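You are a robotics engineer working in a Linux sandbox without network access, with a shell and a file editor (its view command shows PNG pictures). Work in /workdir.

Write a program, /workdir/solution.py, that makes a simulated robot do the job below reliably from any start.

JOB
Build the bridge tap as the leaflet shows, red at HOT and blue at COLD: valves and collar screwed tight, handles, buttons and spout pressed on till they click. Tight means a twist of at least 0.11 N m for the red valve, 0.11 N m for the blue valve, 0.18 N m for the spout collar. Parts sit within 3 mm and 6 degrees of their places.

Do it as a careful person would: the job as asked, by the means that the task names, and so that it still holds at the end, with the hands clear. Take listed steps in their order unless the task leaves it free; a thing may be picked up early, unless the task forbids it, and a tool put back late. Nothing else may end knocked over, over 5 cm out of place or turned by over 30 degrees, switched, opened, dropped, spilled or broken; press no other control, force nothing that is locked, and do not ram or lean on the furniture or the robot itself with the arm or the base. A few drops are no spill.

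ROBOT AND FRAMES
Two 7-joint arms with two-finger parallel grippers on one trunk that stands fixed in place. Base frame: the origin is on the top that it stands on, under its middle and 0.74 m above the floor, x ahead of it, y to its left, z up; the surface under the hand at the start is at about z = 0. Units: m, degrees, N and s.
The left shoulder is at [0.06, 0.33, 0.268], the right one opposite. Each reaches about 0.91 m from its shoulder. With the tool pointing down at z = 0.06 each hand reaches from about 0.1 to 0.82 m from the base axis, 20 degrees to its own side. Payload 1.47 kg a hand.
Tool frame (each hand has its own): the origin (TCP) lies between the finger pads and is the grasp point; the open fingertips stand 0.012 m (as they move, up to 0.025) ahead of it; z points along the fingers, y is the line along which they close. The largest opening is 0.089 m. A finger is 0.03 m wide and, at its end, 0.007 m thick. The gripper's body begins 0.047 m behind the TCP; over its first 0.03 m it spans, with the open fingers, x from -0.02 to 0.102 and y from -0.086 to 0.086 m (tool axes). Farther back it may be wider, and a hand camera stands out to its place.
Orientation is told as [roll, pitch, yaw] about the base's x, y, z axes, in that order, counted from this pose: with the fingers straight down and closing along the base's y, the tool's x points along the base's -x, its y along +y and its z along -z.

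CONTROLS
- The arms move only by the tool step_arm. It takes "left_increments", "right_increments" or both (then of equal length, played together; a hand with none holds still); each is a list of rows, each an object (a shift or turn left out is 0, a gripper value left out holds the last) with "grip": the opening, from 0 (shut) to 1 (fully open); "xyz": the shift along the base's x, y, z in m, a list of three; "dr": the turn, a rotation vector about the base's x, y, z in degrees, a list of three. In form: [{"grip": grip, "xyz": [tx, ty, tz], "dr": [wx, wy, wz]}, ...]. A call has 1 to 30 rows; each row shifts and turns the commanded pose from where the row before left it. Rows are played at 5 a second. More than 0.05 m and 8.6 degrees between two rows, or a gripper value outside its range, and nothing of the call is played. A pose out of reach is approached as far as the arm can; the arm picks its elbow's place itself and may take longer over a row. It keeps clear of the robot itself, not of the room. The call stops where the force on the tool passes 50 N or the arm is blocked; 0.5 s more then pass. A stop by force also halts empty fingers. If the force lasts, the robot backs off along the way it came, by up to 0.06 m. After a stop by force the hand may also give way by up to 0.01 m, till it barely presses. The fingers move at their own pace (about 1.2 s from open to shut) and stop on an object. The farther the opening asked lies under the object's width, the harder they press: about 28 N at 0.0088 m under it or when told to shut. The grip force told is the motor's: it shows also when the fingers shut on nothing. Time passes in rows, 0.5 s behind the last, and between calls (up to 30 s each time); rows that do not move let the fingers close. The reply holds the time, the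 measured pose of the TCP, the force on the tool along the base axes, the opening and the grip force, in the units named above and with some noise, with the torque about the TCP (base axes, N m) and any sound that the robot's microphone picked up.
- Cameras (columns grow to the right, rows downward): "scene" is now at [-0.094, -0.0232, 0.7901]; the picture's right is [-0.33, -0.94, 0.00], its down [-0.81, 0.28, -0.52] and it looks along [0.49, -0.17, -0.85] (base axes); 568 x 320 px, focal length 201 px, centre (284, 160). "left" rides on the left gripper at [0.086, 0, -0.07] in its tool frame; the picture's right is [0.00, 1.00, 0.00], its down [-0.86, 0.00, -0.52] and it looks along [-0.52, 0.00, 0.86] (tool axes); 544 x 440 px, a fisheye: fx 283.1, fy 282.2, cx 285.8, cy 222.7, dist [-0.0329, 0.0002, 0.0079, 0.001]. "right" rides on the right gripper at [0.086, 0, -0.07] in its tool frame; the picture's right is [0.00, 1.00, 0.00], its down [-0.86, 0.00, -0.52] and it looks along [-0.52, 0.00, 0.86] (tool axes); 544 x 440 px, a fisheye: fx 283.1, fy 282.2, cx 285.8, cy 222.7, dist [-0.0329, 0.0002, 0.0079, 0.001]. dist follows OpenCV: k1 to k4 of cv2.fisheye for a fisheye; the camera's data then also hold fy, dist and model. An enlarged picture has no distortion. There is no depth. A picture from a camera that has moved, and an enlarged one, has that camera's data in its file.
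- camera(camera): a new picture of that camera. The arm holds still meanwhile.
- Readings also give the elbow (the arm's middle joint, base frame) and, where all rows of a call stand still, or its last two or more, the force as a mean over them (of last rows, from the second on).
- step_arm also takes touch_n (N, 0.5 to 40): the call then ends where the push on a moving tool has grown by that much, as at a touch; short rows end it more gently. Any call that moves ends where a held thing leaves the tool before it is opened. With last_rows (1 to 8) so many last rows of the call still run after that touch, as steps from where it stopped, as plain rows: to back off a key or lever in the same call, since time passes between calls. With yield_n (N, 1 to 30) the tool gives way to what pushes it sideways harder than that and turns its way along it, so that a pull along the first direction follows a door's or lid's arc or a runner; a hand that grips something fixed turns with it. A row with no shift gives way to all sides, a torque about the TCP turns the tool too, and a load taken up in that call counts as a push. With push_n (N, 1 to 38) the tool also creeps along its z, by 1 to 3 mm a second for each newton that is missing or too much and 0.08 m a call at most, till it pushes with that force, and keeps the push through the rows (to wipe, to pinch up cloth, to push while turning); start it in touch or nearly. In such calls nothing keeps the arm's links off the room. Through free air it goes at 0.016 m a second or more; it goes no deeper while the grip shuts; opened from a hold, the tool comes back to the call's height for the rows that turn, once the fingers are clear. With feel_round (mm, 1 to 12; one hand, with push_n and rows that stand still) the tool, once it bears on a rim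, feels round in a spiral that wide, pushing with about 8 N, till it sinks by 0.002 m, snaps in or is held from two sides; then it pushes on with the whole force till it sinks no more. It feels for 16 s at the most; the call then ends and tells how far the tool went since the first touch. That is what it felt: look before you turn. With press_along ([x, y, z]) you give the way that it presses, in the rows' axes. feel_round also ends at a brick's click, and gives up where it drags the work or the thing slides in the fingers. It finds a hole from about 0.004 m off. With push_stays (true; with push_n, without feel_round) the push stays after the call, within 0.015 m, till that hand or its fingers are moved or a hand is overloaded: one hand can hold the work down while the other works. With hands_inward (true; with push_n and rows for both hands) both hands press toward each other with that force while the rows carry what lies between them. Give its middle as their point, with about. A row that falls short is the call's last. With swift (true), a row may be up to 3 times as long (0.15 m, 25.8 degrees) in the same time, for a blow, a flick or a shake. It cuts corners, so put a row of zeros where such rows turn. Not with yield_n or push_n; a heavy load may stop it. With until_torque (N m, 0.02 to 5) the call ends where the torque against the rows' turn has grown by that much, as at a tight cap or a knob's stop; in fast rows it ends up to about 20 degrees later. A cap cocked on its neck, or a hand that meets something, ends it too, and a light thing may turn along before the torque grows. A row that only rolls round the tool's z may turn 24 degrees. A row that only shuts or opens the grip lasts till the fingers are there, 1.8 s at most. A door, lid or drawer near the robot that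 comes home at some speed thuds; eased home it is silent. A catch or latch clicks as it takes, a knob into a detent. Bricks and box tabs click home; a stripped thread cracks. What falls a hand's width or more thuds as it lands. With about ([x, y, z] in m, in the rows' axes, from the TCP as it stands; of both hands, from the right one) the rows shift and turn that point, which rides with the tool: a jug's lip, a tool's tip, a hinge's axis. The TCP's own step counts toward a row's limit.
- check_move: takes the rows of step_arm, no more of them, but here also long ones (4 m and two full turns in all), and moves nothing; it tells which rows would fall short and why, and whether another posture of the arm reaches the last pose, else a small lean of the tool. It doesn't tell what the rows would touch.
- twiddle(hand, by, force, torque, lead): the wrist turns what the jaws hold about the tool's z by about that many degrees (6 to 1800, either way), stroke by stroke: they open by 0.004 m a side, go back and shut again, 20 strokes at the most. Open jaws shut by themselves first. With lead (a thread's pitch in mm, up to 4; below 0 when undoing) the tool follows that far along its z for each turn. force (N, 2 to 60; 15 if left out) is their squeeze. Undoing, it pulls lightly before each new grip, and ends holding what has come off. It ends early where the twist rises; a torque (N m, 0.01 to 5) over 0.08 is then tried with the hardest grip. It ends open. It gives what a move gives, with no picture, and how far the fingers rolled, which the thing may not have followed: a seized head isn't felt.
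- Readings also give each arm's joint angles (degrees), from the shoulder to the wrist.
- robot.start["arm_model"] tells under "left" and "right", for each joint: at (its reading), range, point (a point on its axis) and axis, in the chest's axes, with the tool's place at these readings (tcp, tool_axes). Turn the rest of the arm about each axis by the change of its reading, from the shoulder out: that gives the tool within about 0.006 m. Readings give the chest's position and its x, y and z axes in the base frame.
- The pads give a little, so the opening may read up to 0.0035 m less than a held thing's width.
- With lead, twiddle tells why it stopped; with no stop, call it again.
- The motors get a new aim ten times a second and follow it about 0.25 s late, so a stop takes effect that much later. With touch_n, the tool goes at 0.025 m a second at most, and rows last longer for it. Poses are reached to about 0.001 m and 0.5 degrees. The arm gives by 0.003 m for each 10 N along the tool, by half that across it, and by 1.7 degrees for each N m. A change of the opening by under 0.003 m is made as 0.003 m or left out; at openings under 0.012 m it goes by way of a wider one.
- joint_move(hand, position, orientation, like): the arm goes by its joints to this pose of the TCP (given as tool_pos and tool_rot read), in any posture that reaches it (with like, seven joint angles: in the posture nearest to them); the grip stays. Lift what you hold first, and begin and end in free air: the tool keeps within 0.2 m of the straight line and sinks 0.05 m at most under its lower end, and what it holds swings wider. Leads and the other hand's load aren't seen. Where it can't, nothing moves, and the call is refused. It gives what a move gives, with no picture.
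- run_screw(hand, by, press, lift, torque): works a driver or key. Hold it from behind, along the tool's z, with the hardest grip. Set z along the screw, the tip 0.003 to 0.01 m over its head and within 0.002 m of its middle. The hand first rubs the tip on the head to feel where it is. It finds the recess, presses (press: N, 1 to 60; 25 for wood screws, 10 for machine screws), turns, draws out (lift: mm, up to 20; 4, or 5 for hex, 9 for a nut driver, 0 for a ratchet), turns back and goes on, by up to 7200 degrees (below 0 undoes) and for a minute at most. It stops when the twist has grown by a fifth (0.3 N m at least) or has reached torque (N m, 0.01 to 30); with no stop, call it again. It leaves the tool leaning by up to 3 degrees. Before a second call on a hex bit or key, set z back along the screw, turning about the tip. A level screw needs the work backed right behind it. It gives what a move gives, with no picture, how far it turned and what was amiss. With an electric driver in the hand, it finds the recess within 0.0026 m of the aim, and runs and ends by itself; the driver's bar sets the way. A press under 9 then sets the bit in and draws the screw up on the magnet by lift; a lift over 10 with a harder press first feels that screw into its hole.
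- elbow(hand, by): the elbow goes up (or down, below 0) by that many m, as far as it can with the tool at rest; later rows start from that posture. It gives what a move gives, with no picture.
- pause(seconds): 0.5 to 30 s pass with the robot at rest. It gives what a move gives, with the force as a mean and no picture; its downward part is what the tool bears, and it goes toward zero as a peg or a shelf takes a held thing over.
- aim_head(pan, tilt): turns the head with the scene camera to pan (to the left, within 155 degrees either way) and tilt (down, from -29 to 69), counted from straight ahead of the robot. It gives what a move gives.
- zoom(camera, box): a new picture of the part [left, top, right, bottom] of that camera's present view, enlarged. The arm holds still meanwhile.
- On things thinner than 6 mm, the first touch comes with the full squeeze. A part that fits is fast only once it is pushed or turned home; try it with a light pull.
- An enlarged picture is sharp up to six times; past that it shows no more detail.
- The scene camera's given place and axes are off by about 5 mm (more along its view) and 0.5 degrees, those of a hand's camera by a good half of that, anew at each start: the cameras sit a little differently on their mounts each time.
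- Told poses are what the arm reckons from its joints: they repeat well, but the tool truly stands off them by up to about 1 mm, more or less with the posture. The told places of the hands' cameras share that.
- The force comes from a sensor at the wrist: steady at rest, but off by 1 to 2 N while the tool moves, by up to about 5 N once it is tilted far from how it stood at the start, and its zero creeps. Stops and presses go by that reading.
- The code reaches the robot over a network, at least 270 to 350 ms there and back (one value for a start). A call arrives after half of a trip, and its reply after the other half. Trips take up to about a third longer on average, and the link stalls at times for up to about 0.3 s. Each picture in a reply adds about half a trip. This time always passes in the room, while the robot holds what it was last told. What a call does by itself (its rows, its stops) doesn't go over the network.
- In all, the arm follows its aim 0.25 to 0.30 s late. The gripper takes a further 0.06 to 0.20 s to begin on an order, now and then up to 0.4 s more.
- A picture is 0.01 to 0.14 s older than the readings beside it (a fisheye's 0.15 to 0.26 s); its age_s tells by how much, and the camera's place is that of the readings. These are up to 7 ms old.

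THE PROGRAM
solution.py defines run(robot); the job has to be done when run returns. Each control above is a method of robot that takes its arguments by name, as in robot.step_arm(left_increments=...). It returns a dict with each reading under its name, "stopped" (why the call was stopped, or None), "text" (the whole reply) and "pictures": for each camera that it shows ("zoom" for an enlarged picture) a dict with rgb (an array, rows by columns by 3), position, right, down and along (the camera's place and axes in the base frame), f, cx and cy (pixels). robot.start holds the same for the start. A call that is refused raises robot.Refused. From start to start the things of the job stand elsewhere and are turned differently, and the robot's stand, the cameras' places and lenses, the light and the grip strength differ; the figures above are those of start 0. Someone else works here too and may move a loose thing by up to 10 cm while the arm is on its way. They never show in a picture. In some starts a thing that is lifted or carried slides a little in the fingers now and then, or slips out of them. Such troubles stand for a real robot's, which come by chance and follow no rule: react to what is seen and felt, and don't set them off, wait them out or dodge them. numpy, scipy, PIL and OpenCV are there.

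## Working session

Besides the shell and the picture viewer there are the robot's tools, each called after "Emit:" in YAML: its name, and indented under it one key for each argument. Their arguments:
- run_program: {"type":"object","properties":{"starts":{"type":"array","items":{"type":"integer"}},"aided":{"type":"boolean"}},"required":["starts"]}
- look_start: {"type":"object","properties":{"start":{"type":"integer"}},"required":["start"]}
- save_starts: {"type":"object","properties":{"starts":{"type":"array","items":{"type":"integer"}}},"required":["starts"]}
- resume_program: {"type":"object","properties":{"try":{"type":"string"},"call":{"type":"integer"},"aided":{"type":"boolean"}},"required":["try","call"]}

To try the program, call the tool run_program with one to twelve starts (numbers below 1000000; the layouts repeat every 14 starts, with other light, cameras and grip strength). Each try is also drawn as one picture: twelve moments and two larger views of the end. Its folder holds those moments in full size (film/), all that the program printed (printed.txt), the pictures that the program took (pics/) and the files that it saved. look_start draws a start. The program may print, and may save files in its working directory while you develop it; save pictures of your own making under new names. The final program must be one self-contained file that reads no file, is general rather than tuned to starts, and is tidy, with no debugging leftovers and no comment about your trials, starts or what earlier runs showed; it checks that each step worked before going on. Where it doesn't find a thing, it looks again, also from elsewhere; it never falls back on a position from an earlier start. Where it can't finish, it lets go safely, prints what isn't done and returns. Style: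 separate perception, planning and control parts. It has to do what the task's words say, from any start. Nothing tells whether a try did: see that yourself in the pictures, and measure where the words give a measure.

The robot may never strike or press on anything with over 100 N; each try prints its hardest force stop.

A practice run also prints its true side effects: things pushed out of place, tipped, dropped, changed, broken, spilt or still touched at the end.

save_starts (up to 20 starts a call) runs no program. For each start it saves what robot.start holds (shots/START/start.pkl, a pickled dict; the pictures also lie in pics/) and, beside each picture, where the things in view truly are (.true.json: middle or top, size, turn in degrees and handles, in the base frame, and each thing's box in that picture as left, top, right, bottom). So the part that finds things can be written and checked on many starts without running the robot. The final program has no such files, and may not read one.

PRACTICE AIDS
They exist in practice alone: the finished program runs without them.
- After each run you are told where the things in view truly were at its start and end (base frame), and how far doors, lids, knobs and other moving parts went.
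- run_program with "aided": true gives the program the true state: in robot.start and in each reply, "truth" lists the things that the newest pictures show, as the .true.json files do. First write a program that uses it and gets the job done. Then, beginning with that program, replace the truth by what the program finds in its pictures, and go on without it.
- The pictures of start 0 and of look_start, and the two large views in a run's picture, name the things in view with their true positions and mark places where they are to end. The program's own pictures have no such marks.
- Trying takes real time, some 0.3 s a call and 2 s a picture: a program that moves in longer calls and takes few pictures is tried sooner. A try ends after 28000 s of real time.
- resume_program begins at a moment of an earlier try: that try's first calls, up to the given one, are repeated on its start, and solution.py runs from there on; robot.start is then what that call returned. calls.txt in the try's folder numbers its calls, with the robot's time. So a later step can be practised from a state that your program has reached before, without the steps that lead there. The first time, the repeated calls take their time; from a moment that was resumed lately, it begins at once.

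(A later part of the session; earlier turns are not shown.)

```bash
cd /workdir && cat runs/025_start14/out.txt | head -80; wc -l src/*; cat exp/margin.py
```

```text
      every row is in reach
      left hand would fall short: row 19, 20, 21, 22, 23, 24, 25, 26, 27, 28, 29, 30 (row 19: the arm would meet the robot's body; short by 0.003 m and 0.0 degrees; no clear po
left 2 step 4 ok: self71 13.5 self70 22.6 at [ 89.   0. -79.] | refused: self71 10.8 self70 20.3 at [ 89.   0. -79.] it found no way there; nothing moved
      every row is in reach
left 3 no travel oth6 13.0 oth7 31.0 at [   0.   42. -146.]
      every row is in reach
left 5 step 7 ok: self70 15.3 self71 15.3 at [ 89.   0. -79.] | refused: self71 13.0 self70 13.1 at [ 89.  -0. -79.] it found no way there; nothing moved
      left hand would fall short: row 9, 10, 11, 12, 13, 14, 15, 16, 17, 18, 19, 20, 21, 22, 23, 24, 25, 26, 27, 28, 29, 30 (row 9: the arm would meet the robot's body; short b
left 6 step 8 ok: oth7 10.0 oth6 15.8 at [ 89.   0. -79.] | refused: oth7 7.9 oth6 13.8 at [ 89.   0. -79.] it found no way there; nothing moved
      every row is in reach
left 7 never refused mast7 -4.2 mast6 51.8 at [ 89.   0. -79.]
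      every row is in reach
left 8 step 3 ok: self61 18.2 self71 23.6 at [-46.   0. -98.] | refused: self61 14.6 self71 20.2 at [-46.   0. -98.] it found no way there; nothing moved
      left hand would fall short: row 5, 6, 7, 8, 9, 10, 11, 12, 13, 14, 15, 16, 17, 18, 19, 20, 21, 22, 23, 24, 25, 26, 27, 28, 29, 30 (row 5: the arm would meet the robot's b
left 9 step 5 ok: oth7 18.0 oth6 20.4 at [ -0.   61.6 -55.9] | refused: oth7 15.3 oth6 19.0 at [  0.   61.6 -55.9] it found no way there; nothing moved
      every row is in reach
left 10 never refused mast7 -3.7 mast6 77.2 at [ -0.   43.6 -35.2]
      left hand would fall short: row 30 (row 30: the arm would meet the robot's body; short by 0.003 m and 0.0 degrees; no clear posture reaches the last pose from here)
left 11 step 2 ok: self71 27.0 self70 27.5 at [-12.5  26.1  19.3] | refused: self71 23.7 self70 24.5 at [-12.5  26.1  19.3] it found no way there; nothing moved
      every row is in reach
      every row is in reach
left 13 never refused mast7 -6.3 mast6 80.0 at [ 12.5 -26.1   3.6]
      left hand would fall short: row 25, 26, 27, 28, 29, 30 (row 25: the arm would meet the robot's body; short by 0.003 m and 0.0 degrees; no clear posture reaches the last p
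left 14 step 5 ok: self70 20.2 self71 22.4 at [  0.   61.6 -55.9] | refused: self70 16.8 self71 18.9 at [ -0.   61.6 -55.9] it found no way there; nothing moved
      left hand would fall short: row 5 (row 5: the arm would meet the robot's body; short by 0.003 m and 0.0 degrees; no clear posture reaches the last pose from here)
      every row is in reach
      every row is in reach
left 17 step 6 ok: self71 11.8 self70 18.1 at [ 89.  -0. -79.] | refused: self71 7.7 self70 14.3 at [ 89.  -0. -79.] it found no way there; nothing moved
      left hand would fall short: row 6, 7, 8, 9, 10, 11, 12, 13, 14, 15, 16, 17, 18, 19, 20, 21, 22, 23, 24, 25, 26, 27, 28, 29, 30 (row 6: the arm would meet the robot's body
      every row is in reach
      every row is in reach
left 20 step 1 ok: self61 18.9 self72 20.2 at [-46.  -0. -98.] | refused: self61 16.8 self72 18.2 at [-46.   0. -98.] it found no way there; nothing moved
      every row is in reach
      every row is in reach
      left hand would fall short: row 25, 26, 27, 28, 29, 30 (row 25: the arm would meet the robot's body; short by 0.003 m and 0.0 degrees; no clear posture reaches the last p
left 23 step 5 ok: self70 20.3 self71 22.5 at [ -0.   61.6 -55.9] | refused: self70 17.2 self71 19.5 at [  0.   61.6 -55.9] it found no way there; nothing moved
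      every row is in reach
left 24 step 9 ok: oth6 18.5 oth7 58.3 at [  -0.  -42. -146.] | refused: oth6 17.0 oth7 56.2 at [   0.  -42. -146.] it found no way there; nothing moved
      every row is in reach
left 25 never refused mast7 -4.0 mast6 75.4 at [  0.   43.6 -35.2]
      every row is in reach
left 26 step 1 ok: self72 18.5 self71 20.2 at [   0.   14. -112.] | refused: self71 17.1 self72 17.4 at [   0.   14. -112.] it found no way there; nothing moved
      left hand would fall short: row 5, 6, 7, 8, 9, 10, 11, 12, 13, 14, 15, 16, 17, 18, 19, 20, 21, 22, 23, 24, 25, 26, 27, 28, 29, 30 (row 5: the arm would meet the robot's b
right 0 step 5 ok: oth7 19.2 oth6 47.1 at [  0.   61.8 -56.1] | refused: oth7 16.1 oth6 44.3 at [ -0.   61.8 -56.1] it found no way there; nothing moved
      right hand would fall short: row 6, 7, 8, 9, 10, 11, 12, 13, 14, 15, 16, 17, 18, 19, 20, 21, 22, 23, 24, 25, 26, 27, 28, 29, 30 (row 6: the arm would meet the robot's bod
      every row is in reach
right 2 step 7 ok: self61 11.6 self70 14.5 at [  0.   61.8 -56.1] | refused: self61 8.5 self70 11.9 at [  0.   61.8 -56.1] it found no way there; nothing moved
      every row is in reach
right 3 step 13 ok: oth7 6.3 oth6 27.0 at [-46.  -0. -98.] | refused: oth7 5.1 oth6 24.6 at [-46.   0. -98.] it found no way there; nothing moved
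      right hand would fall short: row 14, 15, 16, 17, 18, 19, 20, 21, 22, 23, 24, 25, 26, 27, 28, 29, 30 (row 14: the arm would meet the robot's body; short by 0.003 m and 0.0
      every row is in reach
      every row is in reach
right 6 step 12 ok: oth6 3.9 oth7 7.6 at [  -0.  -42. -146.] | refused: oth6 0.8 oth7 5.8 at [  -0.  -42. -146.] it found no way there; nothing moved
      right hand would fall short: row 12, 13, 14, 15, 16, 17, 18, 19, 20, 21, 22, 23, 24, 25, 26, 27, 28, 29, 30 (row 12: the arm would meet the other arm; short by 0.003 m an
      right hand would fall short: row 28, 29, 30 (row 28: the arm would meet the robot's body; short by 0.003 m and 0.0 degrees; no clear posture reaches the last pose from he
right 8 step 9 ok: self70 9.3 self71 10.6 at [  0.  -61.8 -56.1] | refused: self70 7.1 self71 8.4 at [ -0.  -61.8 -56.1] it found no way there; nothing moved
      right hand would fall short: row 10, 11, 12, 13, 14, 15, 16, 17, 18, 19, 20, 21, 22, 23, 24, 25, 26, 27, 28, 29, 30 (row 10: the arm would meet the robot's body; short by
right 9 step 13 ok: oth7 6.9 oth6 16.1 at [  -0.  -42. -146.] | refused: oth7 5.2 oth6 14.4 at [   0.  -42. -146.] it found no way there; nothing moved
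      right hand would fall short: row 14, 15, 16, 17, 18, 19, 20, 21, 22, 23, 24, 25, 26, 27, 28, 29, 30 (row 14: the arm would meet the other arm; short by 0.003 m and 0.0 de
right 10 no travel mast7 29.2 self51 44.8 at [ -0.  -61.8 -56.1]
right 11 step 5 ok: self70 20.2 self71 26.2 at [ -0.  -61.8 -56.1] | refused: self70 17.9 self71 24.1 at [ -0.  -61.8 -56.1] it found no way there; nothing moved
      right hand would fall short: row 6, 7, 8, 9, 10, 11, 12, 13, 14, 15, 16, 17, 18, 19, 20, 21, 22, 23, 24, 25, 26, 27, 28, 29, 30 (row 6: the arm would meet the robot's bod
right 12 step 6 ok: oth7 15.6 oth6 35.4 at [ -0.   61.8 -56.1] | refused: oth7 13.2 oth6 34.0 at [  0.   61.8 -56.1] it found no way there; nothing moved
      every row is in reach
right 13 never refused mast7 -4.2 mast6 72.7 at [ 89.   0. -79.]
      every row is in reach
right 14 step 6 ok: self70 17.7 self71 19.8 at [  0.   61.8 -56.1] | refused: self70 14.7 self71 16.9 at [  0.   61.8 -56.1] it found no way there; nothing moved
      every row is in reach
right 15 step 9 ok: oth7 8.8 oth5 56.8 at [ 89.   0. -79.] | refused: oth7 6.4 oth5 57.7 at [ 89.   0. -79.] it found no way there; nothing moved
      right hand would fall short: row 10, 11, 12, 13, 14, 15, 16, 17, 18, 19, 20, 21, 22, 23, 24, 25, 26, 27, 28, 29, 30 (row 10: the arm would meet the other arm; short by 0.
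      every row is in reach
right 17 step 8 ok: self70 11.4 self71 13.5 at [  0.   61.8 -56.1] | refused: self70 8.9 self71 11.0 at [ -0.   61.8 -56.1] it found no way there; nothing moved
      every row is in reach
right 18 step 6 ok: oth7 17.4 oth6 51.8 at [ 89.   0. -79.] | refused: oth7 15.1 oth6 49.7 at [ 89.   0. -79.] it found no way there; nothing moved
      every row is in reach
right 19 never refused mast7 -3.0 mast6 68.5 at [ -0.   52.8 -45.7]
      every row is in reach
right 20 step 7 ok: self70 15.3 self72 19.2 at [  0.  -61.8 -56.1] | refused: self70 12.0 self72 17.5 at [ -0.  -61.8 -56.1] it found no way there; nothing moved
      every row is in reach
right 21 never refused oth7 1.1 oth6 13.6 at [  -0.  -42. -146.]
   281 src/a_head.py
   228 src/b_parts.py
    50 src/b_room.py
   272 src/c_vision.py
    37 src/d_table.py
   253 src/d_zfind.py
   193 src/d_zworld.py
   194 src/e_arm.py
   132 src/f_plan.py
   169 src/g_grasp.py
    47 src/g_look.py
   222 src/h_control.py
   133 src/i_crew.py
   387 src/j_job.py
  2598 total


def run(robot):
    np.set_printoptions(precision=1, suppress=True, linewidth=200)
    out = open('out.txt', 'w')
    crew = Crew(robot); w = crew.world; rng = np.random.default_rng(1)
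    w.tap = Thing(TAP, pose((0.339, -0.297, 0), spin(UP, 45))); w.leaflet = Thing(LEAFLET, pose((0.534, -0.062, 0), spin(UP, 43)))
    mast = Obstacles(MAST.blocks)
    def parts(hand, q):
        sp = crew.space(hand, hand.gap, hand.other.spheres)
        s = place_cover(sp.arm.frames([q]), sp.cover, sp.link)
        r = {}
        for k in range(2, 8):
            a = s[:, sp.link == k]
            r['mast%d' % k] = mast.clearance(a, 0.1).min(); r['oth%d' % k] = between(a, sp.other)[0]
        for outer, inner in ((7, (0, 1, 2, 3, 4)), (6, (0, 1, 2)), (5, (0, 1)), (4, (0,))):
            for i in inner: r['self%d%d' % (outer, i)] = between(s[:, sp.link == outer], s[:, sp.link == i])[0]
        k = sorted(r, key=r.get)[:2]
        a = s[0][sp.link == 7]; T = hand.arm.tool([q])[0]
        d = np.minimum(mast.clearance(a, 0.1), between(a[:, None], np.vstack([sp.other, sp.arm.cover[sp.arm.link <= 0]])))
        return ' '.join('%s %.1f' % (n, r[n] * 1000) for n in k) + ' at ' + str(apply(inverse(T), a[d.argmin(), :3]) * 1000)
    for hand in crew.hands:
        hand.grip(0.045); crew.park(hand.other)
        for trial in range(27):
            centre = [hand.other.arm.shoulder, np.zeros(3), hand.arm.shoulder][trial % 3] * (1, 1, 0)
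            for _ in range(60):
                way = level(rng.uniform(-100, 100)); z = rng.uniform(0.07, 0.11)
                R = spin(UP, rng.uniform(0, 360)) @ TOOL_DOWN @ spin((0, 1, 0), rng.choice([0, 0, 15, -15, 30, -30]))
                sp = crew.space(hand, hand.gap, hand.other.spheres)
                line = np.array([pose(centre + way * d + UP * z, R) for d in np.arange(0.3, 0.05, -0.003)])
                room = sp.hand_clearance(line); k = np.argmax(room < 0.025)
                if k < 1: continue
                q, c = sp.postures([[line[k - 1]]], hand.joints)
                if np.isfinite(c[0]) and c[0] < 2.5: break
            else: continue
            try: crew.travel(hand, q[0])
            except Trouble as e: print(hand.side, trial, 'no travel', parts(hand, q[0]), file=out, flush=True); continue
            q = hand.joints; last = parts(hand, q)
            rep = crew.link.call('check_move', **{hand.side + '_increments': [{'xyz': (-way * 0.003).tolist()}] * 30})
            for n, T in enumerate(line[k:k + 16]):
                q = hand.arm.solve(T, [q])[0][0]
                if sp.clearance(np.array([q]))[0] < -0.009: print(hand.side, trial, 'never refused', last, file=out, flush=True); break
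                try: hand.swing(q); last = parts(hand, hand.joints); q = hand.joints
                except Trouble as e:
                    print(hand.side, trial, 'step', n + 1, 'ok:', last, '| refused:', parts(hand, q), str(e)[24:60], file=out, flush=True); break
            print('     ', rep['text'][:170].replace('\n', ' '), file=out, flush=True)
            with contextlib.suppress(Trouble): hand.swing(hand.arm.solve(line[k - 1], [hand.joints])[0][0])
        crew.park(hand)
```

```bash
cd /workdir && cat src/a_head.py src/b_parts.py src/b_room.py
```

```text
"""Builds the bridge tap: valves, shrouds, handles, buttons, bush, collar, spout.

The file has five parts: geometry, perception, planning, control and the job.
Lengths are in metres unless a name says otherwise; poses are 4 x 4 matrices.
"""
import collections
import contextlib
import functools
import itertools
import warnings
from dataclasses import dataclass

import cv2
import numpy as np
from scipy.sparse.csgraph import dijkstra
from scipy.spatial import ConvexHull
from scipy.spatial.distance import cdist
from scipy.spatial.transform import Rotation

MM = 0.001
UP = np.array([0.0, 0.0, 1.0])
TOOL_DOWN = np.diag([-1.0, 1.0, -1.0])
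HANDS = ("left", "right")
COLOURS = ("table", "copper", "wood", "brass", "red", "blue", "white", "paper", "dark")


class Trouble(Exception):
    """A step did not work; the text says why."""


class Refusal(Trouble):
    """The robot would not do a move."""


# ======================================================================
# GEOMETRY
# ======================================================================

def unit(v):
    v = np.asarray(v, float)
    return v / np.maximum(np.linalg.norm(v, axis=-1, keepdims=True), 1e-12)


def pose(position=(0, 0, 0), axes=None):
    T = np.eye(4)
    T[:3, 3] = position
    if axes is not None:
        T[:3, :3] = axes
    return T


def spin(axis, degrees):
    """The rotation matrix of a turn about an axis."""
    return Rotation.from_rotvec(unit(axis) * np.radians(degrees)).as_matrix()


def turned(axis, degrees):
    return pose(axes=spin(axis, degrees))


def inverse(T):
    return pose(-T[:3, :3].T @ T[:3, 3], T[:3, :3].T)


def apply(T, points):
    """Points carried by one pose, or by each of many."""
    if T.ndim == 3:
        return points @ T[:, :3, :3].transpose(0, 2, 1) + T[:, None, :3, 3]
    return np.asarray(points, float) @ T[:3, :3].T + T[:3, 3]


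def shifted(T, shift):
    return pose(T[:3, 3] + shift, T[:3, :3])


def raised(T, height):
    return shifted(T, UP * height)


def nudged(T, step):
    """T shifted by step[:3] and turned about its own origin by the rotation vector step[3:]; or by many steps."""
    moved = np.tile(T, step.shape[:-1] + (1, 1))
    moved[..., :3, :3] = Rotation.from_rotvec(step[..., 3:]).as_matrix() @ T[:3, :3]
    moved[..., :3, 3] += step[..., :3]
    return moved


def difference(goal, T):
    """The step with which nudged takes T to goal."""
    turn = Rotation.from_matrix(goal[:3, :3] @ T[:3, :3].T).as_rotvec()
    return np.r_[goal[:3, 3] - T[:3, 3], turn]


def axes_from(z, x):
    """Right-handed axes with this z and with x as near to the given one as can be."""
    z = unit(z)
    y = unit(np.cross(z, x))
    return np.column_stack([np.cross(y, z), y, z])


def level(degrees):
    """The level direction with this compass angle."""
    return np.array([np.cos(np.radians(degrees)), np.sin(np.radians(degrees)), 0.0])


def heading(v):
    return np.degrees(np.arctan2(v[1], v[0]))


def angle(a, b):
    return np.degrees(np.arccos(np.clip(unit(a) @ unit(b), -1, 1)))


def wrap(degrees, period=360.0):
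    return (degrees + period / 2) % period - period / 2


def apart(a, b):
    """The level distance between two points."""
    return float(np.hypot(a[0] - b[0], a[1] - b[1]))


class Lathe:
    """A body turned about z. Profiles are (radius, height) pairs in mm, from the foot up.

    A smooth one runs on into its neighbours and has no rims.
    """

    def __init__(self, outer, bore=None, sides=48, place=None, colour="copper", smooth=False):
        self.outer = np.array(outer, float) * MM
        solid = [(0, outer[0][1]), (0, outer[-1][1])]
        self.bore = np.array(bore or solid, float) * MM
        self.sides, self.colour, self.smooth = sides, colour, smooth
        self.place = np.eye(4) if place is None else place

    def rings(self, profile):
        a = np.arange(self.sides) * 2 * np.pi / self.sides
        return np.array([np.c_[r * np.cos(a), r * np.sin(a), np.full(self.sides, z)] for r, z in profile])

    def edges(self):
        """Both ends of each edge and the normals of the two faces that meet there."""
        profile = np.vstack([self.outer, self.bore[::-1]])
        rings = self.rings(profile)
        above, beside = np.roll(rings, -1, 0), np.roll(rings, -1, 1)
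        faces = unit(np.cross(np.roll(above, -1, 1) - rings, above - beside))
        round_ = profile[:, 0] > 0
        steep = (np.abs(np.roll(profile[:, 1], -1) - profile[:, 1]) > 1e-5) & round_
        hoops = [a[round_ & (not self.smooth)].reshape(-1, 3) for a in (rings, beside, faces, np.roll(faces, 1, 0))]
        seams = [a[steep].reshape(-1, 3) for a in (rings, above, faces, np.roll(faces, 1, 1))]
        return [np.vstack(pair) for pair in zip(hoops, seams)]

    def holds(self, p, skin):
        r = np.hypot(p[..., 0], p[..., 1])
        z = p[..., 2]
        inner = np.interp(z, self.bore[:, 1], self.bore[:, 0])
        return ((z > self.outer[0, 1] + skin) & (z < self.outer[-1, 1] - skin)
                & (r < np.interp(z, self.outer[:, 1], self.outer[:, 0]) - skin)
                & ((r > inner + skin) | (inner == 0)))

    def hides(self, points, eye):
        """Which points this piece hides from an eye; all in the piece's own frame."""
        low, high = self.outer[[0, -1], 1]
        rays, towards = unit(eye - points), UP * (low + high) / 2 - points
        nearest = (towards * rays).sum(1)
        inside = self.outer[:, 0].max() ** 2 + (high - low) ** 2 / 4 - (towards ** 2).sum(1) + nearest ** 2
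        half = np.sqrt(np.maximum(inside, 0))
        first, last = np.maximum(nearest - half, 0.0005), np.minimum(nearest + half, np.linalg.norm(eye - points, axis=1))
        met = last > first
        depth = first[met, None] + (last - first)[met, None] * np.linspace(0, 1, 28) ** 1.5
        met[met] = self.holds(points[met, None] + rays[met, None] * depth[..., None], 0.0003).any(1)
        return met

    def lumps(self):
        """Point sets whose convex hulls make up the body."""
        rings = self.rings(self.outer)[:, ::max(1, self.sides // 24)]
        return [rings[i:i + 2].reshape(-1, 3) for i in range(len(rings) - 1)]

    def block(self):
        """The pose, half sizes and corner radius of a rounded box around the body."""
        low, high = self.outer[[0, -1], 1]
        return self.place @ pose(UP * (low + high) / 2), (0, 0, (high - low) / 2), self.outer[:, 0].max()


class Prism:
    """A convex outline (anticlockwise, mm) drawn out along z between two heights."""

    def __init__(self, outline, low, high, place=None, colour="wood"):
        self.outline = np.array(outline, float) * MM
        self.low, self.high = min(low, high) * MM, max(low, high) * MM
        side = unit(np.roll(self.outline, -1, 0) - self.outline)
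        self.normals = np.c_[side[:, 1], -side[:, 0], np.zeros(len(side))]
        self.faces = np.vstack([self.normals, UP, -UP])
        self.bounds = np.r_[(self.outline * self.normals[:, :2]).sum(1), self.high, -self.low]
        self.place = np.eye(4) if place is None else place
        self.colour = colour

    def ring(self, z):
        return np.c_[self.outline, np.full(len(self.outline), z)]

    def edges(self):
        foot, top, up = self.ring(self.low), self.ring(self.high), np.tile(UP, (len(self.outline), 1))
        return [np.vstack(column) for column in zip(
            (foot, np.roll(foot, -1, 0), self.normals, -up), (top, np.roll(top, -1, 0), self.normals, up),
            (foot, top, self.normals, np.roll(self.normals, 1, 0)))]

    def holds(self, p, skin):
        return (p @ self.faces.T < self.bounds - skin).all(-1)

    def hides(self, points, eye):
        rate = (eye - points) @ self.faces.T + 1e-12
        share = (self.bounds - 0.0003 - points @ self.faces.T) / rate
        return np.where(rate < 0, share, 0).max(1, initial=0) < np.where(rate > 0, share, 1).min(1, initial=1)

    def lumps(self):
        return [np.vstack([self.ring(self.low), self.ring(self.high)])]

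    def block(self):
        low, high = np.r_[self.outline.min(0), self.low], np.r_[self.outline.max(0), self.high]
        return self.place @ pose((low + high) / 2), (high - low) / 2, 0.0


def rectangle(x0, x1, y0, y1, corner=0.0):
    """The outline of a rectangle, with rounded corners if a radius is given."""
    centres = ((x1 - corner, y1 - corner), (x0 + corner, y1 - corner),
               (x0 + corner, y0 + corner), (x1 - corner, y0 + corner))
    return [(x, y) + corner * level(90 * k + a)[:2]
            for k, (x, y) in enumerate(centres) for a in ((0, 30, 60, 90) if corner else (0,))]


class Shape:
    """A rigid thing made of pieces, with sample points along all of its edges."""

    def __init__(self, pieces, spacing=0.0015):
        self.pieces = pieces
        rows = []
        for piece in pieces:
            start, end, left, right = piece.edges()
            count = np.maximum(1, (np.linalg.norm(end - start, axis=1) / spacing + 0.13).astype(int))
            edge = np.repeat(np.arange(len(count)), count)
            along = np.concatenate([(np.arange(n) + 0.5) / n for n in count])[:, None]
            axes = piece.place[:3, :3].T
            rows.append((apply(piece.place, start[edge] * (1 - along) + end[edge] * along),
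                         unit(end - start)[edge] @ axes, left[edge] @ axes, right[edge] @ axes))
        self.points, self.tangents, self.left, self.right = (np.concatenate(column) for column in zip(*rows))
        self.sharp = (self.left * self.right).sum(1) < np.cos(np.radians(38))
        self.lumps = [(apply(p.place, lump), p.colour) for p in pieces for lump in p.lumps()]
        self.colours = sorted({piece.colour for piece in pieces})
        self.blocks = [piece.block() for piece in pieces]
        self.cloud = np.vstack([lump for lump, _ in self.lumps])
        self.middle = (self.cloud.min(0) + self.cloud.max(0)) / 2
        self.radius = np.linalg.norm(self.cloud - self.middle, axis=1).max()

    def skin(self):
        """Points spread over the surface, their normals and colours, and the area that each stands for."""
        hulls = [(ConvexHull(lump, qhull_options="QJ"), colour) for lump, colour in self.lumps]
        corners = np.vstack([hull.points[hull.simplices] for hull, _ in hulls])
        normals = np.vstack([hull.equations[:, :3] for hull, _ in hulls])
        colours = np.concatenate([np.full(len(hull.simplices), COLOURS.index(c)) for hull, c in hulls])
        areas = np.linalg.norm(np.cross(corners[:, 1] - corners[:, 0], corners[:, 2] - corners[:, 0]), axis=1) / 2
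        face = np.searchsorted(np.cumsum(areas), (np.arange(8000) + 0.5) / 8000 * areas.sum())
        points = np.einsum("nk,nki->ni", np.random.default_rng(0).dirichlet((1, 1, 1), len(face)), corners[face])
        true = np.flatnonzero(self.holds(points - 0.0005 * normals[face], 0)
                              & ~self.holds(points + 0.0005 * normals[face], 0))
        kept = true[np.linspace(0, len(true) - 1, 840).astype(int)]
        return points[kept], normals[face[kept]], colours[face[kept]], areas.sum() * len(true) / 8000 / len(kept)

    def holds(self, points, skin):
        """Which points are inside by more than skin."""
        return np.any([piece.holds(apply(inverse(piece.place), points), skin) for piece in self.pieces], axis=0)

    def hides(self, points, eye):
        """Which points this shape hides from an eye; all in the shape's own frame."""
        hidden = np.zeros(len(points), bool)
        near = np.linalg.norm(np.cross(self.middle - points, unit(eye - points)), axis=1) < self.radius
        for piece in self.pieces if near.any() else ():
            into, rest = inverse(piece.place), near & ~hidden
            hidden[rest] = piece.hides(apply(into, points[rest]), apply(into, eye))
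        return hidden


def fingertip(gap):
    """How far the fingertips stand ahead of the TCP at an opening."""
    return float(np.sqrt(0.055 ** 2 - (gap / 2 - 0.009) ** 2) - 0.0302)


@functools.lru_cache(maxsize=64)
def fingers_shape(gap):
    """The ends of both fingers at an opening, in the tool frame."""
    half, tip, flat = gap / 2 / MM, fingertip(gap) / MM, turned((1, 0, 0), 90)
    layers = ((rectangle(-14.73, 14.73, tip - 38.5, tip - 1.15, 2.8), 0, 2),
              (rectangle(-16.1, 16.1, tip - 40, tip, 3.9), 2, 6.9),
              (rectangle(-8, 8, tip - 38, tip - 11.5), 6.9, 13.9))
    return Shape([Prism(face, side * (half + inner), side * (half + outer), flat, "dark")
                  for side in (-1, 1) for face, inner, outer in layers], 0.001)


def valve_shape(colour):
    return Shape([Lathe([(7.6, 0), (8.9, 1.4), (8.9, 20)], colour=colour),
                  Lathe([(13.88, 20), (13.88, 30.3)], sides=6, colour="brass"),
                  Lathe([(9.4, 30.3), (9.4, 42)], colour=colour),
                  Lathe([(4, 42), (4, 65), (3, 66)], sides=24, colour="brass")])


def handle_shape():
    ball = [(5.65 * np.cos(a), 24.2 + 5.65 * np.sin(a)) for a in np.radians([-35, -10, 10, 30, 50, 70, 89])]
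    arms = [Lathe([(3.6, 9), (3.6, 20)] + ball, sides=24,
                  place=turned(UP, 90 * k) @ pose((0, 0, 0.012), spin((0, 1, 0), 90))) for k in range(4)]
    return Shape([Lathe([(10, 0), (10, 22)], [(0, 0), (0, 16), (6.3, 16), (6.3, 20.75), (7.6, 22)])] + arms)


def button_shape(colour):
    return Shape([Lathe([(5.5, 0), (5.5, 5.6)], colour=colour),
                  Lathe([(9.5, 5.6), (9.5, 13.6), (8.2, 15.5)], colour=colour)])


def shroud_shape():
    return Shape([Lathe([(19.6, 0), (19.6, 3), (18.5, 5.5), (18.5, 20.8), (16.9, 26), (14, 29.5), (9, 31)],
                        [(4.7, 0), (4.7, 31)])])


def bush_shape():
    return Shape([Lathe([(12.6, 0), (12.6, 15.5), (15, 15.5), (15, 25)], [(9.3, 0), (9.3, 23.8), (10.5, 25)],
                        colour="white")])


def collar_shape():
    return Shape([Lathe([(20.9, 0), (20.9, 25.3)], [(16.5, 0), (16.5, 19.5), (9.55, 19.5), (9.55, 23.6), (11.2, 25.3)])])


def tube(points, radius):
    """A bent pipe along points given in mm."""
    points = np.array(points, float)
    return [Lathe([(radius, 0), (radius, np.linalg.norm(b - a))], sides=24, smooth=True,
                  place=pose(a * MM, axes_from(b - a, (0, 1, 0)))) for a, b in zip(points, points[1:])]


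def spout_shape():
    bow = [(50 - 50 * np.cos(a), 0, 105.5 + 50 * np.sin(a)) for a in np.radians(np.arange(0, 181, 15))]
    return Shape([Lathe([(6.8, 0), (8.7, 2.6), (8.7, 30)], colour="brass"), Lathe([(13.4, 30), (13.4, 34), (11, 46)])]
                 + tube([(0, 0, 46)] + bow + [(100, 0, 92.5)], 10.95)
                 + [Lathe([(11.8, 78.5), (11.8, 92.5)], place=pose((0.1, 0, 0)))], 0.002)


def tap_shape():
    pieces = [Prism(rectangle(-50, 50, -145, 145), 0, 29.5),
              Lathe([(10.5, 76), (19, 84), (19, 117.4)], [(0, 76), (0, 100), (13, 100), (13, 117.4)]),
              Lathe([(16, 117.4), (16, 129.6)], [(13, 117.4), (13, 128.7), (14.4, 129.6)], colour="brass")]
    for side in (-1, 1):
        foot = pose((0, side * 0.09, 0))
        pieces += [Lathe([(26, 29.5), (26, 31.5), (12.8, 40.5), (12.8, 76)], place=foot),
                   Lathe([(12.8, 76), (20, 84), (20, 115)],
                         [(0, 76), (0, 92), (9.55, 92), (9.55, 113.25), (11.15, 115)], place=foot),
                   Prism(rectangle(-48, -30, -21, 21), 29.4, 29.6, foot, "paper"),
                   Lathe([(10, 18), (10, 72)], sides=24, place=pose((0, 0, 0.094), spin((1, 0, 0), 90 * side)))]
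    return Shape(pieces, 0.002)


def leaflet_shape():
    front = pose((-0.0965, 0, 0), spin((0, 1, 0), 29.7))
    return Shape([Prism(rectangle(0, 2, -210, 210), 0, 304, front, "paper"),
                  Prism(rectangle(-95, 97, -210, 210), 0, 2, colour="paper")], 0.005)


def mast_shape():
    """The robot's own camera mast, in the base frame."""
    lean = pose((-0.005, 0, 0.115), spin((0, 1, 0), -9.8))
    return Shape([Lathe([(54, 0), (54, 70)], colour="dark"), Lathe([(33, 70), (33, 95)], colour="dark"),
                  Prism(rectangle(-118, 71, -33, 33), 93, 119, colour="dark"),
                  Lathe([(23, 0), (23, 600)], place=lean, colour="dark"),
                  Lathe([(80, 590), (80, 740)], place=lean, colour="dark")], 0.02)


def stretch(*corners):
    """Points 1 mm apart along a line through corners given as (x, z) in mm."""
    corners = np.array([(x, 0, z) for x, z in corners], float)
    return np.vstack([np.linspace(a, b, round(np.linalg.norm(b - a)), endpoint=False)
                      for a, b in zip(corners, corners[1:])] + [corners[-1]]) * MM


@dataclass(frozen=True, eq=False)
class Hold:
    """Where the fingers may take a part.

    The pads close on a line and must cover so many of its points; their opening is then between
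    least and width. They close along the y of one of the frames, or square to the part's axis if there are none.
    A firm hold lets the part be pressed home in the fingers.
    """
    least: float
    width: float
    line: np.ndarray
    cover: int
    frames: tuple = ()
    firm: bool = True

    def fits(self, gap):
        """Whether fingers that have shut to this opening hold the part as they should."""
        return self.least - 0.004 < gap < self.width + 0.0025


def about_axis(*turns):
    return tuple(spin(UP, turn) for turn in turns)


@dataclass(eq=False)
class Kind:
    """A sort of thing.

    period is the turn about its axis after which it looks the same (0 if it is round), rests are
    the pairs of tilt (about y) and roll (about its axis) in which it is set out, and falls those
    in which it may lie after a fall. bed is the block that it may stand in; a block's hole is
    where the foot of such a part is.
    """
    name: str
    shape: Shape
    period: float
    holds: tuple = ()
    rests: tuple = ((0, 0),)
    falls: tuple = ()
    count: int = 1
    bed: object = None
    hole: tuple = None


@dataclass(eq=False)
class Thing:
    """A thing at a pose; trust tells how well it was seen there, and is above 1 if beyond doubt."""
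    kind: Kind
    place: np.ndarray
    trust: float = 0.0

    @property
    def screen(self):
        return self.kind.shape, self.place

    @property
    def middle(self):
        return apply(self.place, self.kind.shape.middle)


@dataclass(eq=False)
class Seat:
    """Where a part goes on the tap: side is 1 at HOT, -1 at COLD and 0 between them.

    The heights are those of the part's foot when it is just clear of its seat, when the fingers take
    it no lower, when it rests loosely and when it is home. A screwed part has a pitch and the twist
    that makes it tight.
    """
    kind: Kind
    side: int
    mouth: float
    carried: float
    rest: float
    home: float
    clicks: bool = False
    pitch: float = 0.0
    tight: float = 0.0

    @property
    def name(self):
        return self.kind.name + ("", " at HOT", " at COLD")[self.side]


MAST = mast_shape()
TAP = Kind("tap", tap_shape(), 180)
LEAFLET = Kind("leaflet", leaflet_shape(), 360)
VALVE_BLOCK = Kind("valve block", Shape([Prism(rectangle(-55, 55, -25, 25), 0, 20)], 0.003), 180,
                   hole=(0.028, 0, 0.008))
SPOUT_BLOCK = Kind("spout block", Shape([Prism(rectangle(-60, 60, -35, 35), 0, 40)], 0.003), 180,
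                   hole=(0.031, 0, 0.01))
BY_HEXAGON = Hold(0.024, 0.0278, stretch((0, 20.5), (0, 29.5)), 6, about_axis(*range(0, 360, 15)))
BY_THREAD = Hold(0.0178, 0.0178, stretch((0, 2), (0, 19)), 6)
BY_ENDS = Hold(0.064, 0.067, np.outer((0, 0.066), UP), 2,
               tuple(spin(UP, 30 + turn) @ spin((1, 0, 0), 90 + skew + flip)
                     for turn in (0, 60, 120) for skew in (0, -7, 7, -14, 14, -21, 21) for flip in (0, 180)))
BY_HEAD = Hold(0.019, 0.019, stretch((0, 8), (0, 14)), 4, firm=False)
BY_BALLS = Hold(0.044, 0.0455, stretch((0, 11), (0, 13)), 3, about_axis(45, 135, 225, 315))
BY_PIPE = Hold(0.022, 0.022, stretch((0, 45), (0, 110), (3.8, 129), (14.6, 145.4), (31, 156)), 20,
               about_axis(0, 90, 180, 270))
RED_VALVE, BLUE_VALVE = (Kind(f"{colour} valve", valve_shape(colour), 60, (BY_HEXAGON, BY_ENDS, BY_THREAD),
                              rests=((0, 0), (90, 30)), bed=VALVE_BLOCK) for colour in ("red", "blue"))
RED_BUTTON, BLUE_BUTTON = (Kind(f"{colour} index button", button_shape(colour), 0, (BY_HEAD,),
                                falls=((90, 0), (180, 0))) for colour in ("red", "blue"))
SHROUD = Kind("valve shroud", shroud_shape(), 0, (Hold(0.037, 0.0375, stretch((0, 7), (0, 21)), 9),),
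              falls=((93, 0), (180, 0)), count=2)
HANDLE = Kind("cross handle", handle_shape(), 90, (BY_BALLS,), falls=((180, 0),), count=2)
BUSH = Kind("nylon bush", bush_shape(), 0, (Hold(0.03, 0.03, stretch((0, 16), (0, 25)), 6),),
            falls=((81, 0), (180, 0)))
COLLAR = Kind("spout collar", collar_shape(), 0, (Hold(0.0412, 0.0418, stretch((0, 1), (0, 25)), 12),),
              falls=((90, 0), (180, 0)))
SPOUT = Kind("swan neck spout", spout_shape(), 360, (BY_PIPE,), falls=((90, 90), (90, -90)), bed=SPOUT_BLOCK)
BLOCKS = (SPOUT_BLOCK, VALVE_BLOCK)
PARTS = (SPOUT, RED_VALVE, BLUE_VALVE, HANDLE, COLLAR, SHROUD, BUSH, RED_BUTTON, BLUE_BUTTON)
PILLAR_SPACING = 0.09

# The steps of the leaflet, in its order.
SEATS = (Seat(RED_VALVE, 1, 0.115, 0.106, 0.101, 0.095, pitch=0.002, tight=0.11),
         Seat(BLUE_VALVE, -1, 0.115, 0.106, 0.101, 0.095, pitch=0.002, tight=0.11),
         Seat(SHROUD, 1, 0.161, 0.116, 0.115, 0.115),
         Seat(SHROUD, -1, 0.161, 0.116, 0.115, 0.115),
         Seat(HANDLE, 1, 0.161, 0.151, 0.151, 0.1498, clicks=True),
         Seat(HANDLE, -1, 0.161, 0.151, 0.151, 0.1498, clicks=True),
         Seat(RED_BUTTON, 1, 0.172, 0.1685, 0.1682, 0.167, clicks=True),
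         Seat(BLUE_BUTTON, -1, 0.172, 0.1685, 0.1682, 0.167, clicks=True),
         Seat(BUSH, 0, 0.1296, 0.119, 0.114, 0.114),
         Seat(COLLAR, 0, 0.139, 0.1245, 0.1245, 0.12, pitch=0.0015, tight=0.18),
         Seat(SPOUT, 0, 0.1453, 0.1165, 0.1165, 0.1155, clicks=True))


class Obstacles:
    """Rounded boxes to keep clear of."""

    def __init__(self, blocks):
        places, halves, corners = (np.array(column) for column in zip(*blocks))
        self.centres, self.axes, self.halves, self.corners = places[:, :3, 3], places[:, :3, :3], halves, corners
        self.radii = np.linalg.norm(halves, axis=1) + corners

    def clearance(self, spheres, far=0.04):
        """How far each sphere is from the nearest box; far at the most."""
        flat = spheres.reshape(-1, 4)
        low, high = (flat[:, :3] - flat[:, 3:]).min(0, initial=9), (flat[:, :3] + flat[:, 3:]).max(0, initial=-9)
        near = np.flatnonzero(np.linalg.norm(np.clip(self.centres, low, high) - self.centres, axis=1) < self.radii + far)
        i, k = np.nonzero(cdist(flat[:, :3], self.centres[near]) < flat[:, 3:] + self.radii[near] + far)
        k = near[k]
        q = np.abs(np.einsum("ni,nij->nj", flat[i, :3] - self.centres[k], self.axes[k])) - self.halves[k]
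        side = np.hypot(*np.maximum(q[:, :2], 0).T) + np.minimum(q[:, :2].max(1), 0) - self.corners[k]
        gap = np.hypot(np.maximum(side, 0), np.maximum(q[:, 2], 0)) + np.minimum(np.maximum(side, q[:, 2]), 0)
        least = np.full(len(flat), far)
        np.minimum.at(least, i, gap - flat[i, 3])
        return least.reshape(spheres.shape[:-1])


class Table:
    """The table top: x runs towards the wall behind it."""

    def __init__(self, place, depth, width):
        self.place, self.half = place, np.array([depth, width]) / 2

    def inside(self, points):
        """How far points are within the table's edges."""
        return (self.half - np.abs(apply(inverse(self.place), points)[..., :2])).min(-1)

    def cells(self, spacing):
        """Points spread evenly over the top."""
        x, y = (np.arange(spacing - half, half - spacing / 2, spacing) for half in self.half)
        return apply(self.place, np.stack(np.meshgrid(x, y, [0.0]), -1).reshape(-1, 3))

    def blocks(self):
        """The top itself, the wall behind it and whatever stands at its ends."""
        x, y = self.half
        return [(self.place @ pose(centre), half, 0.0) for centre, half in (
            ((0, 0, -0.5), (2, 2, 0.5)), ((x + 0.48, 0, 1), (0.5, 2, 1)),
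            ((0, y + 0.55, 0), (2, 0.5, 0.2)), ((0, -y - 0.55, 0), (2, 0.5, 0.2)))]


def blocks_of(things):
    return [(thing.place @ place, half, corner) for thing in things for place, half, corner in thing.kind.shape.blocks]
```

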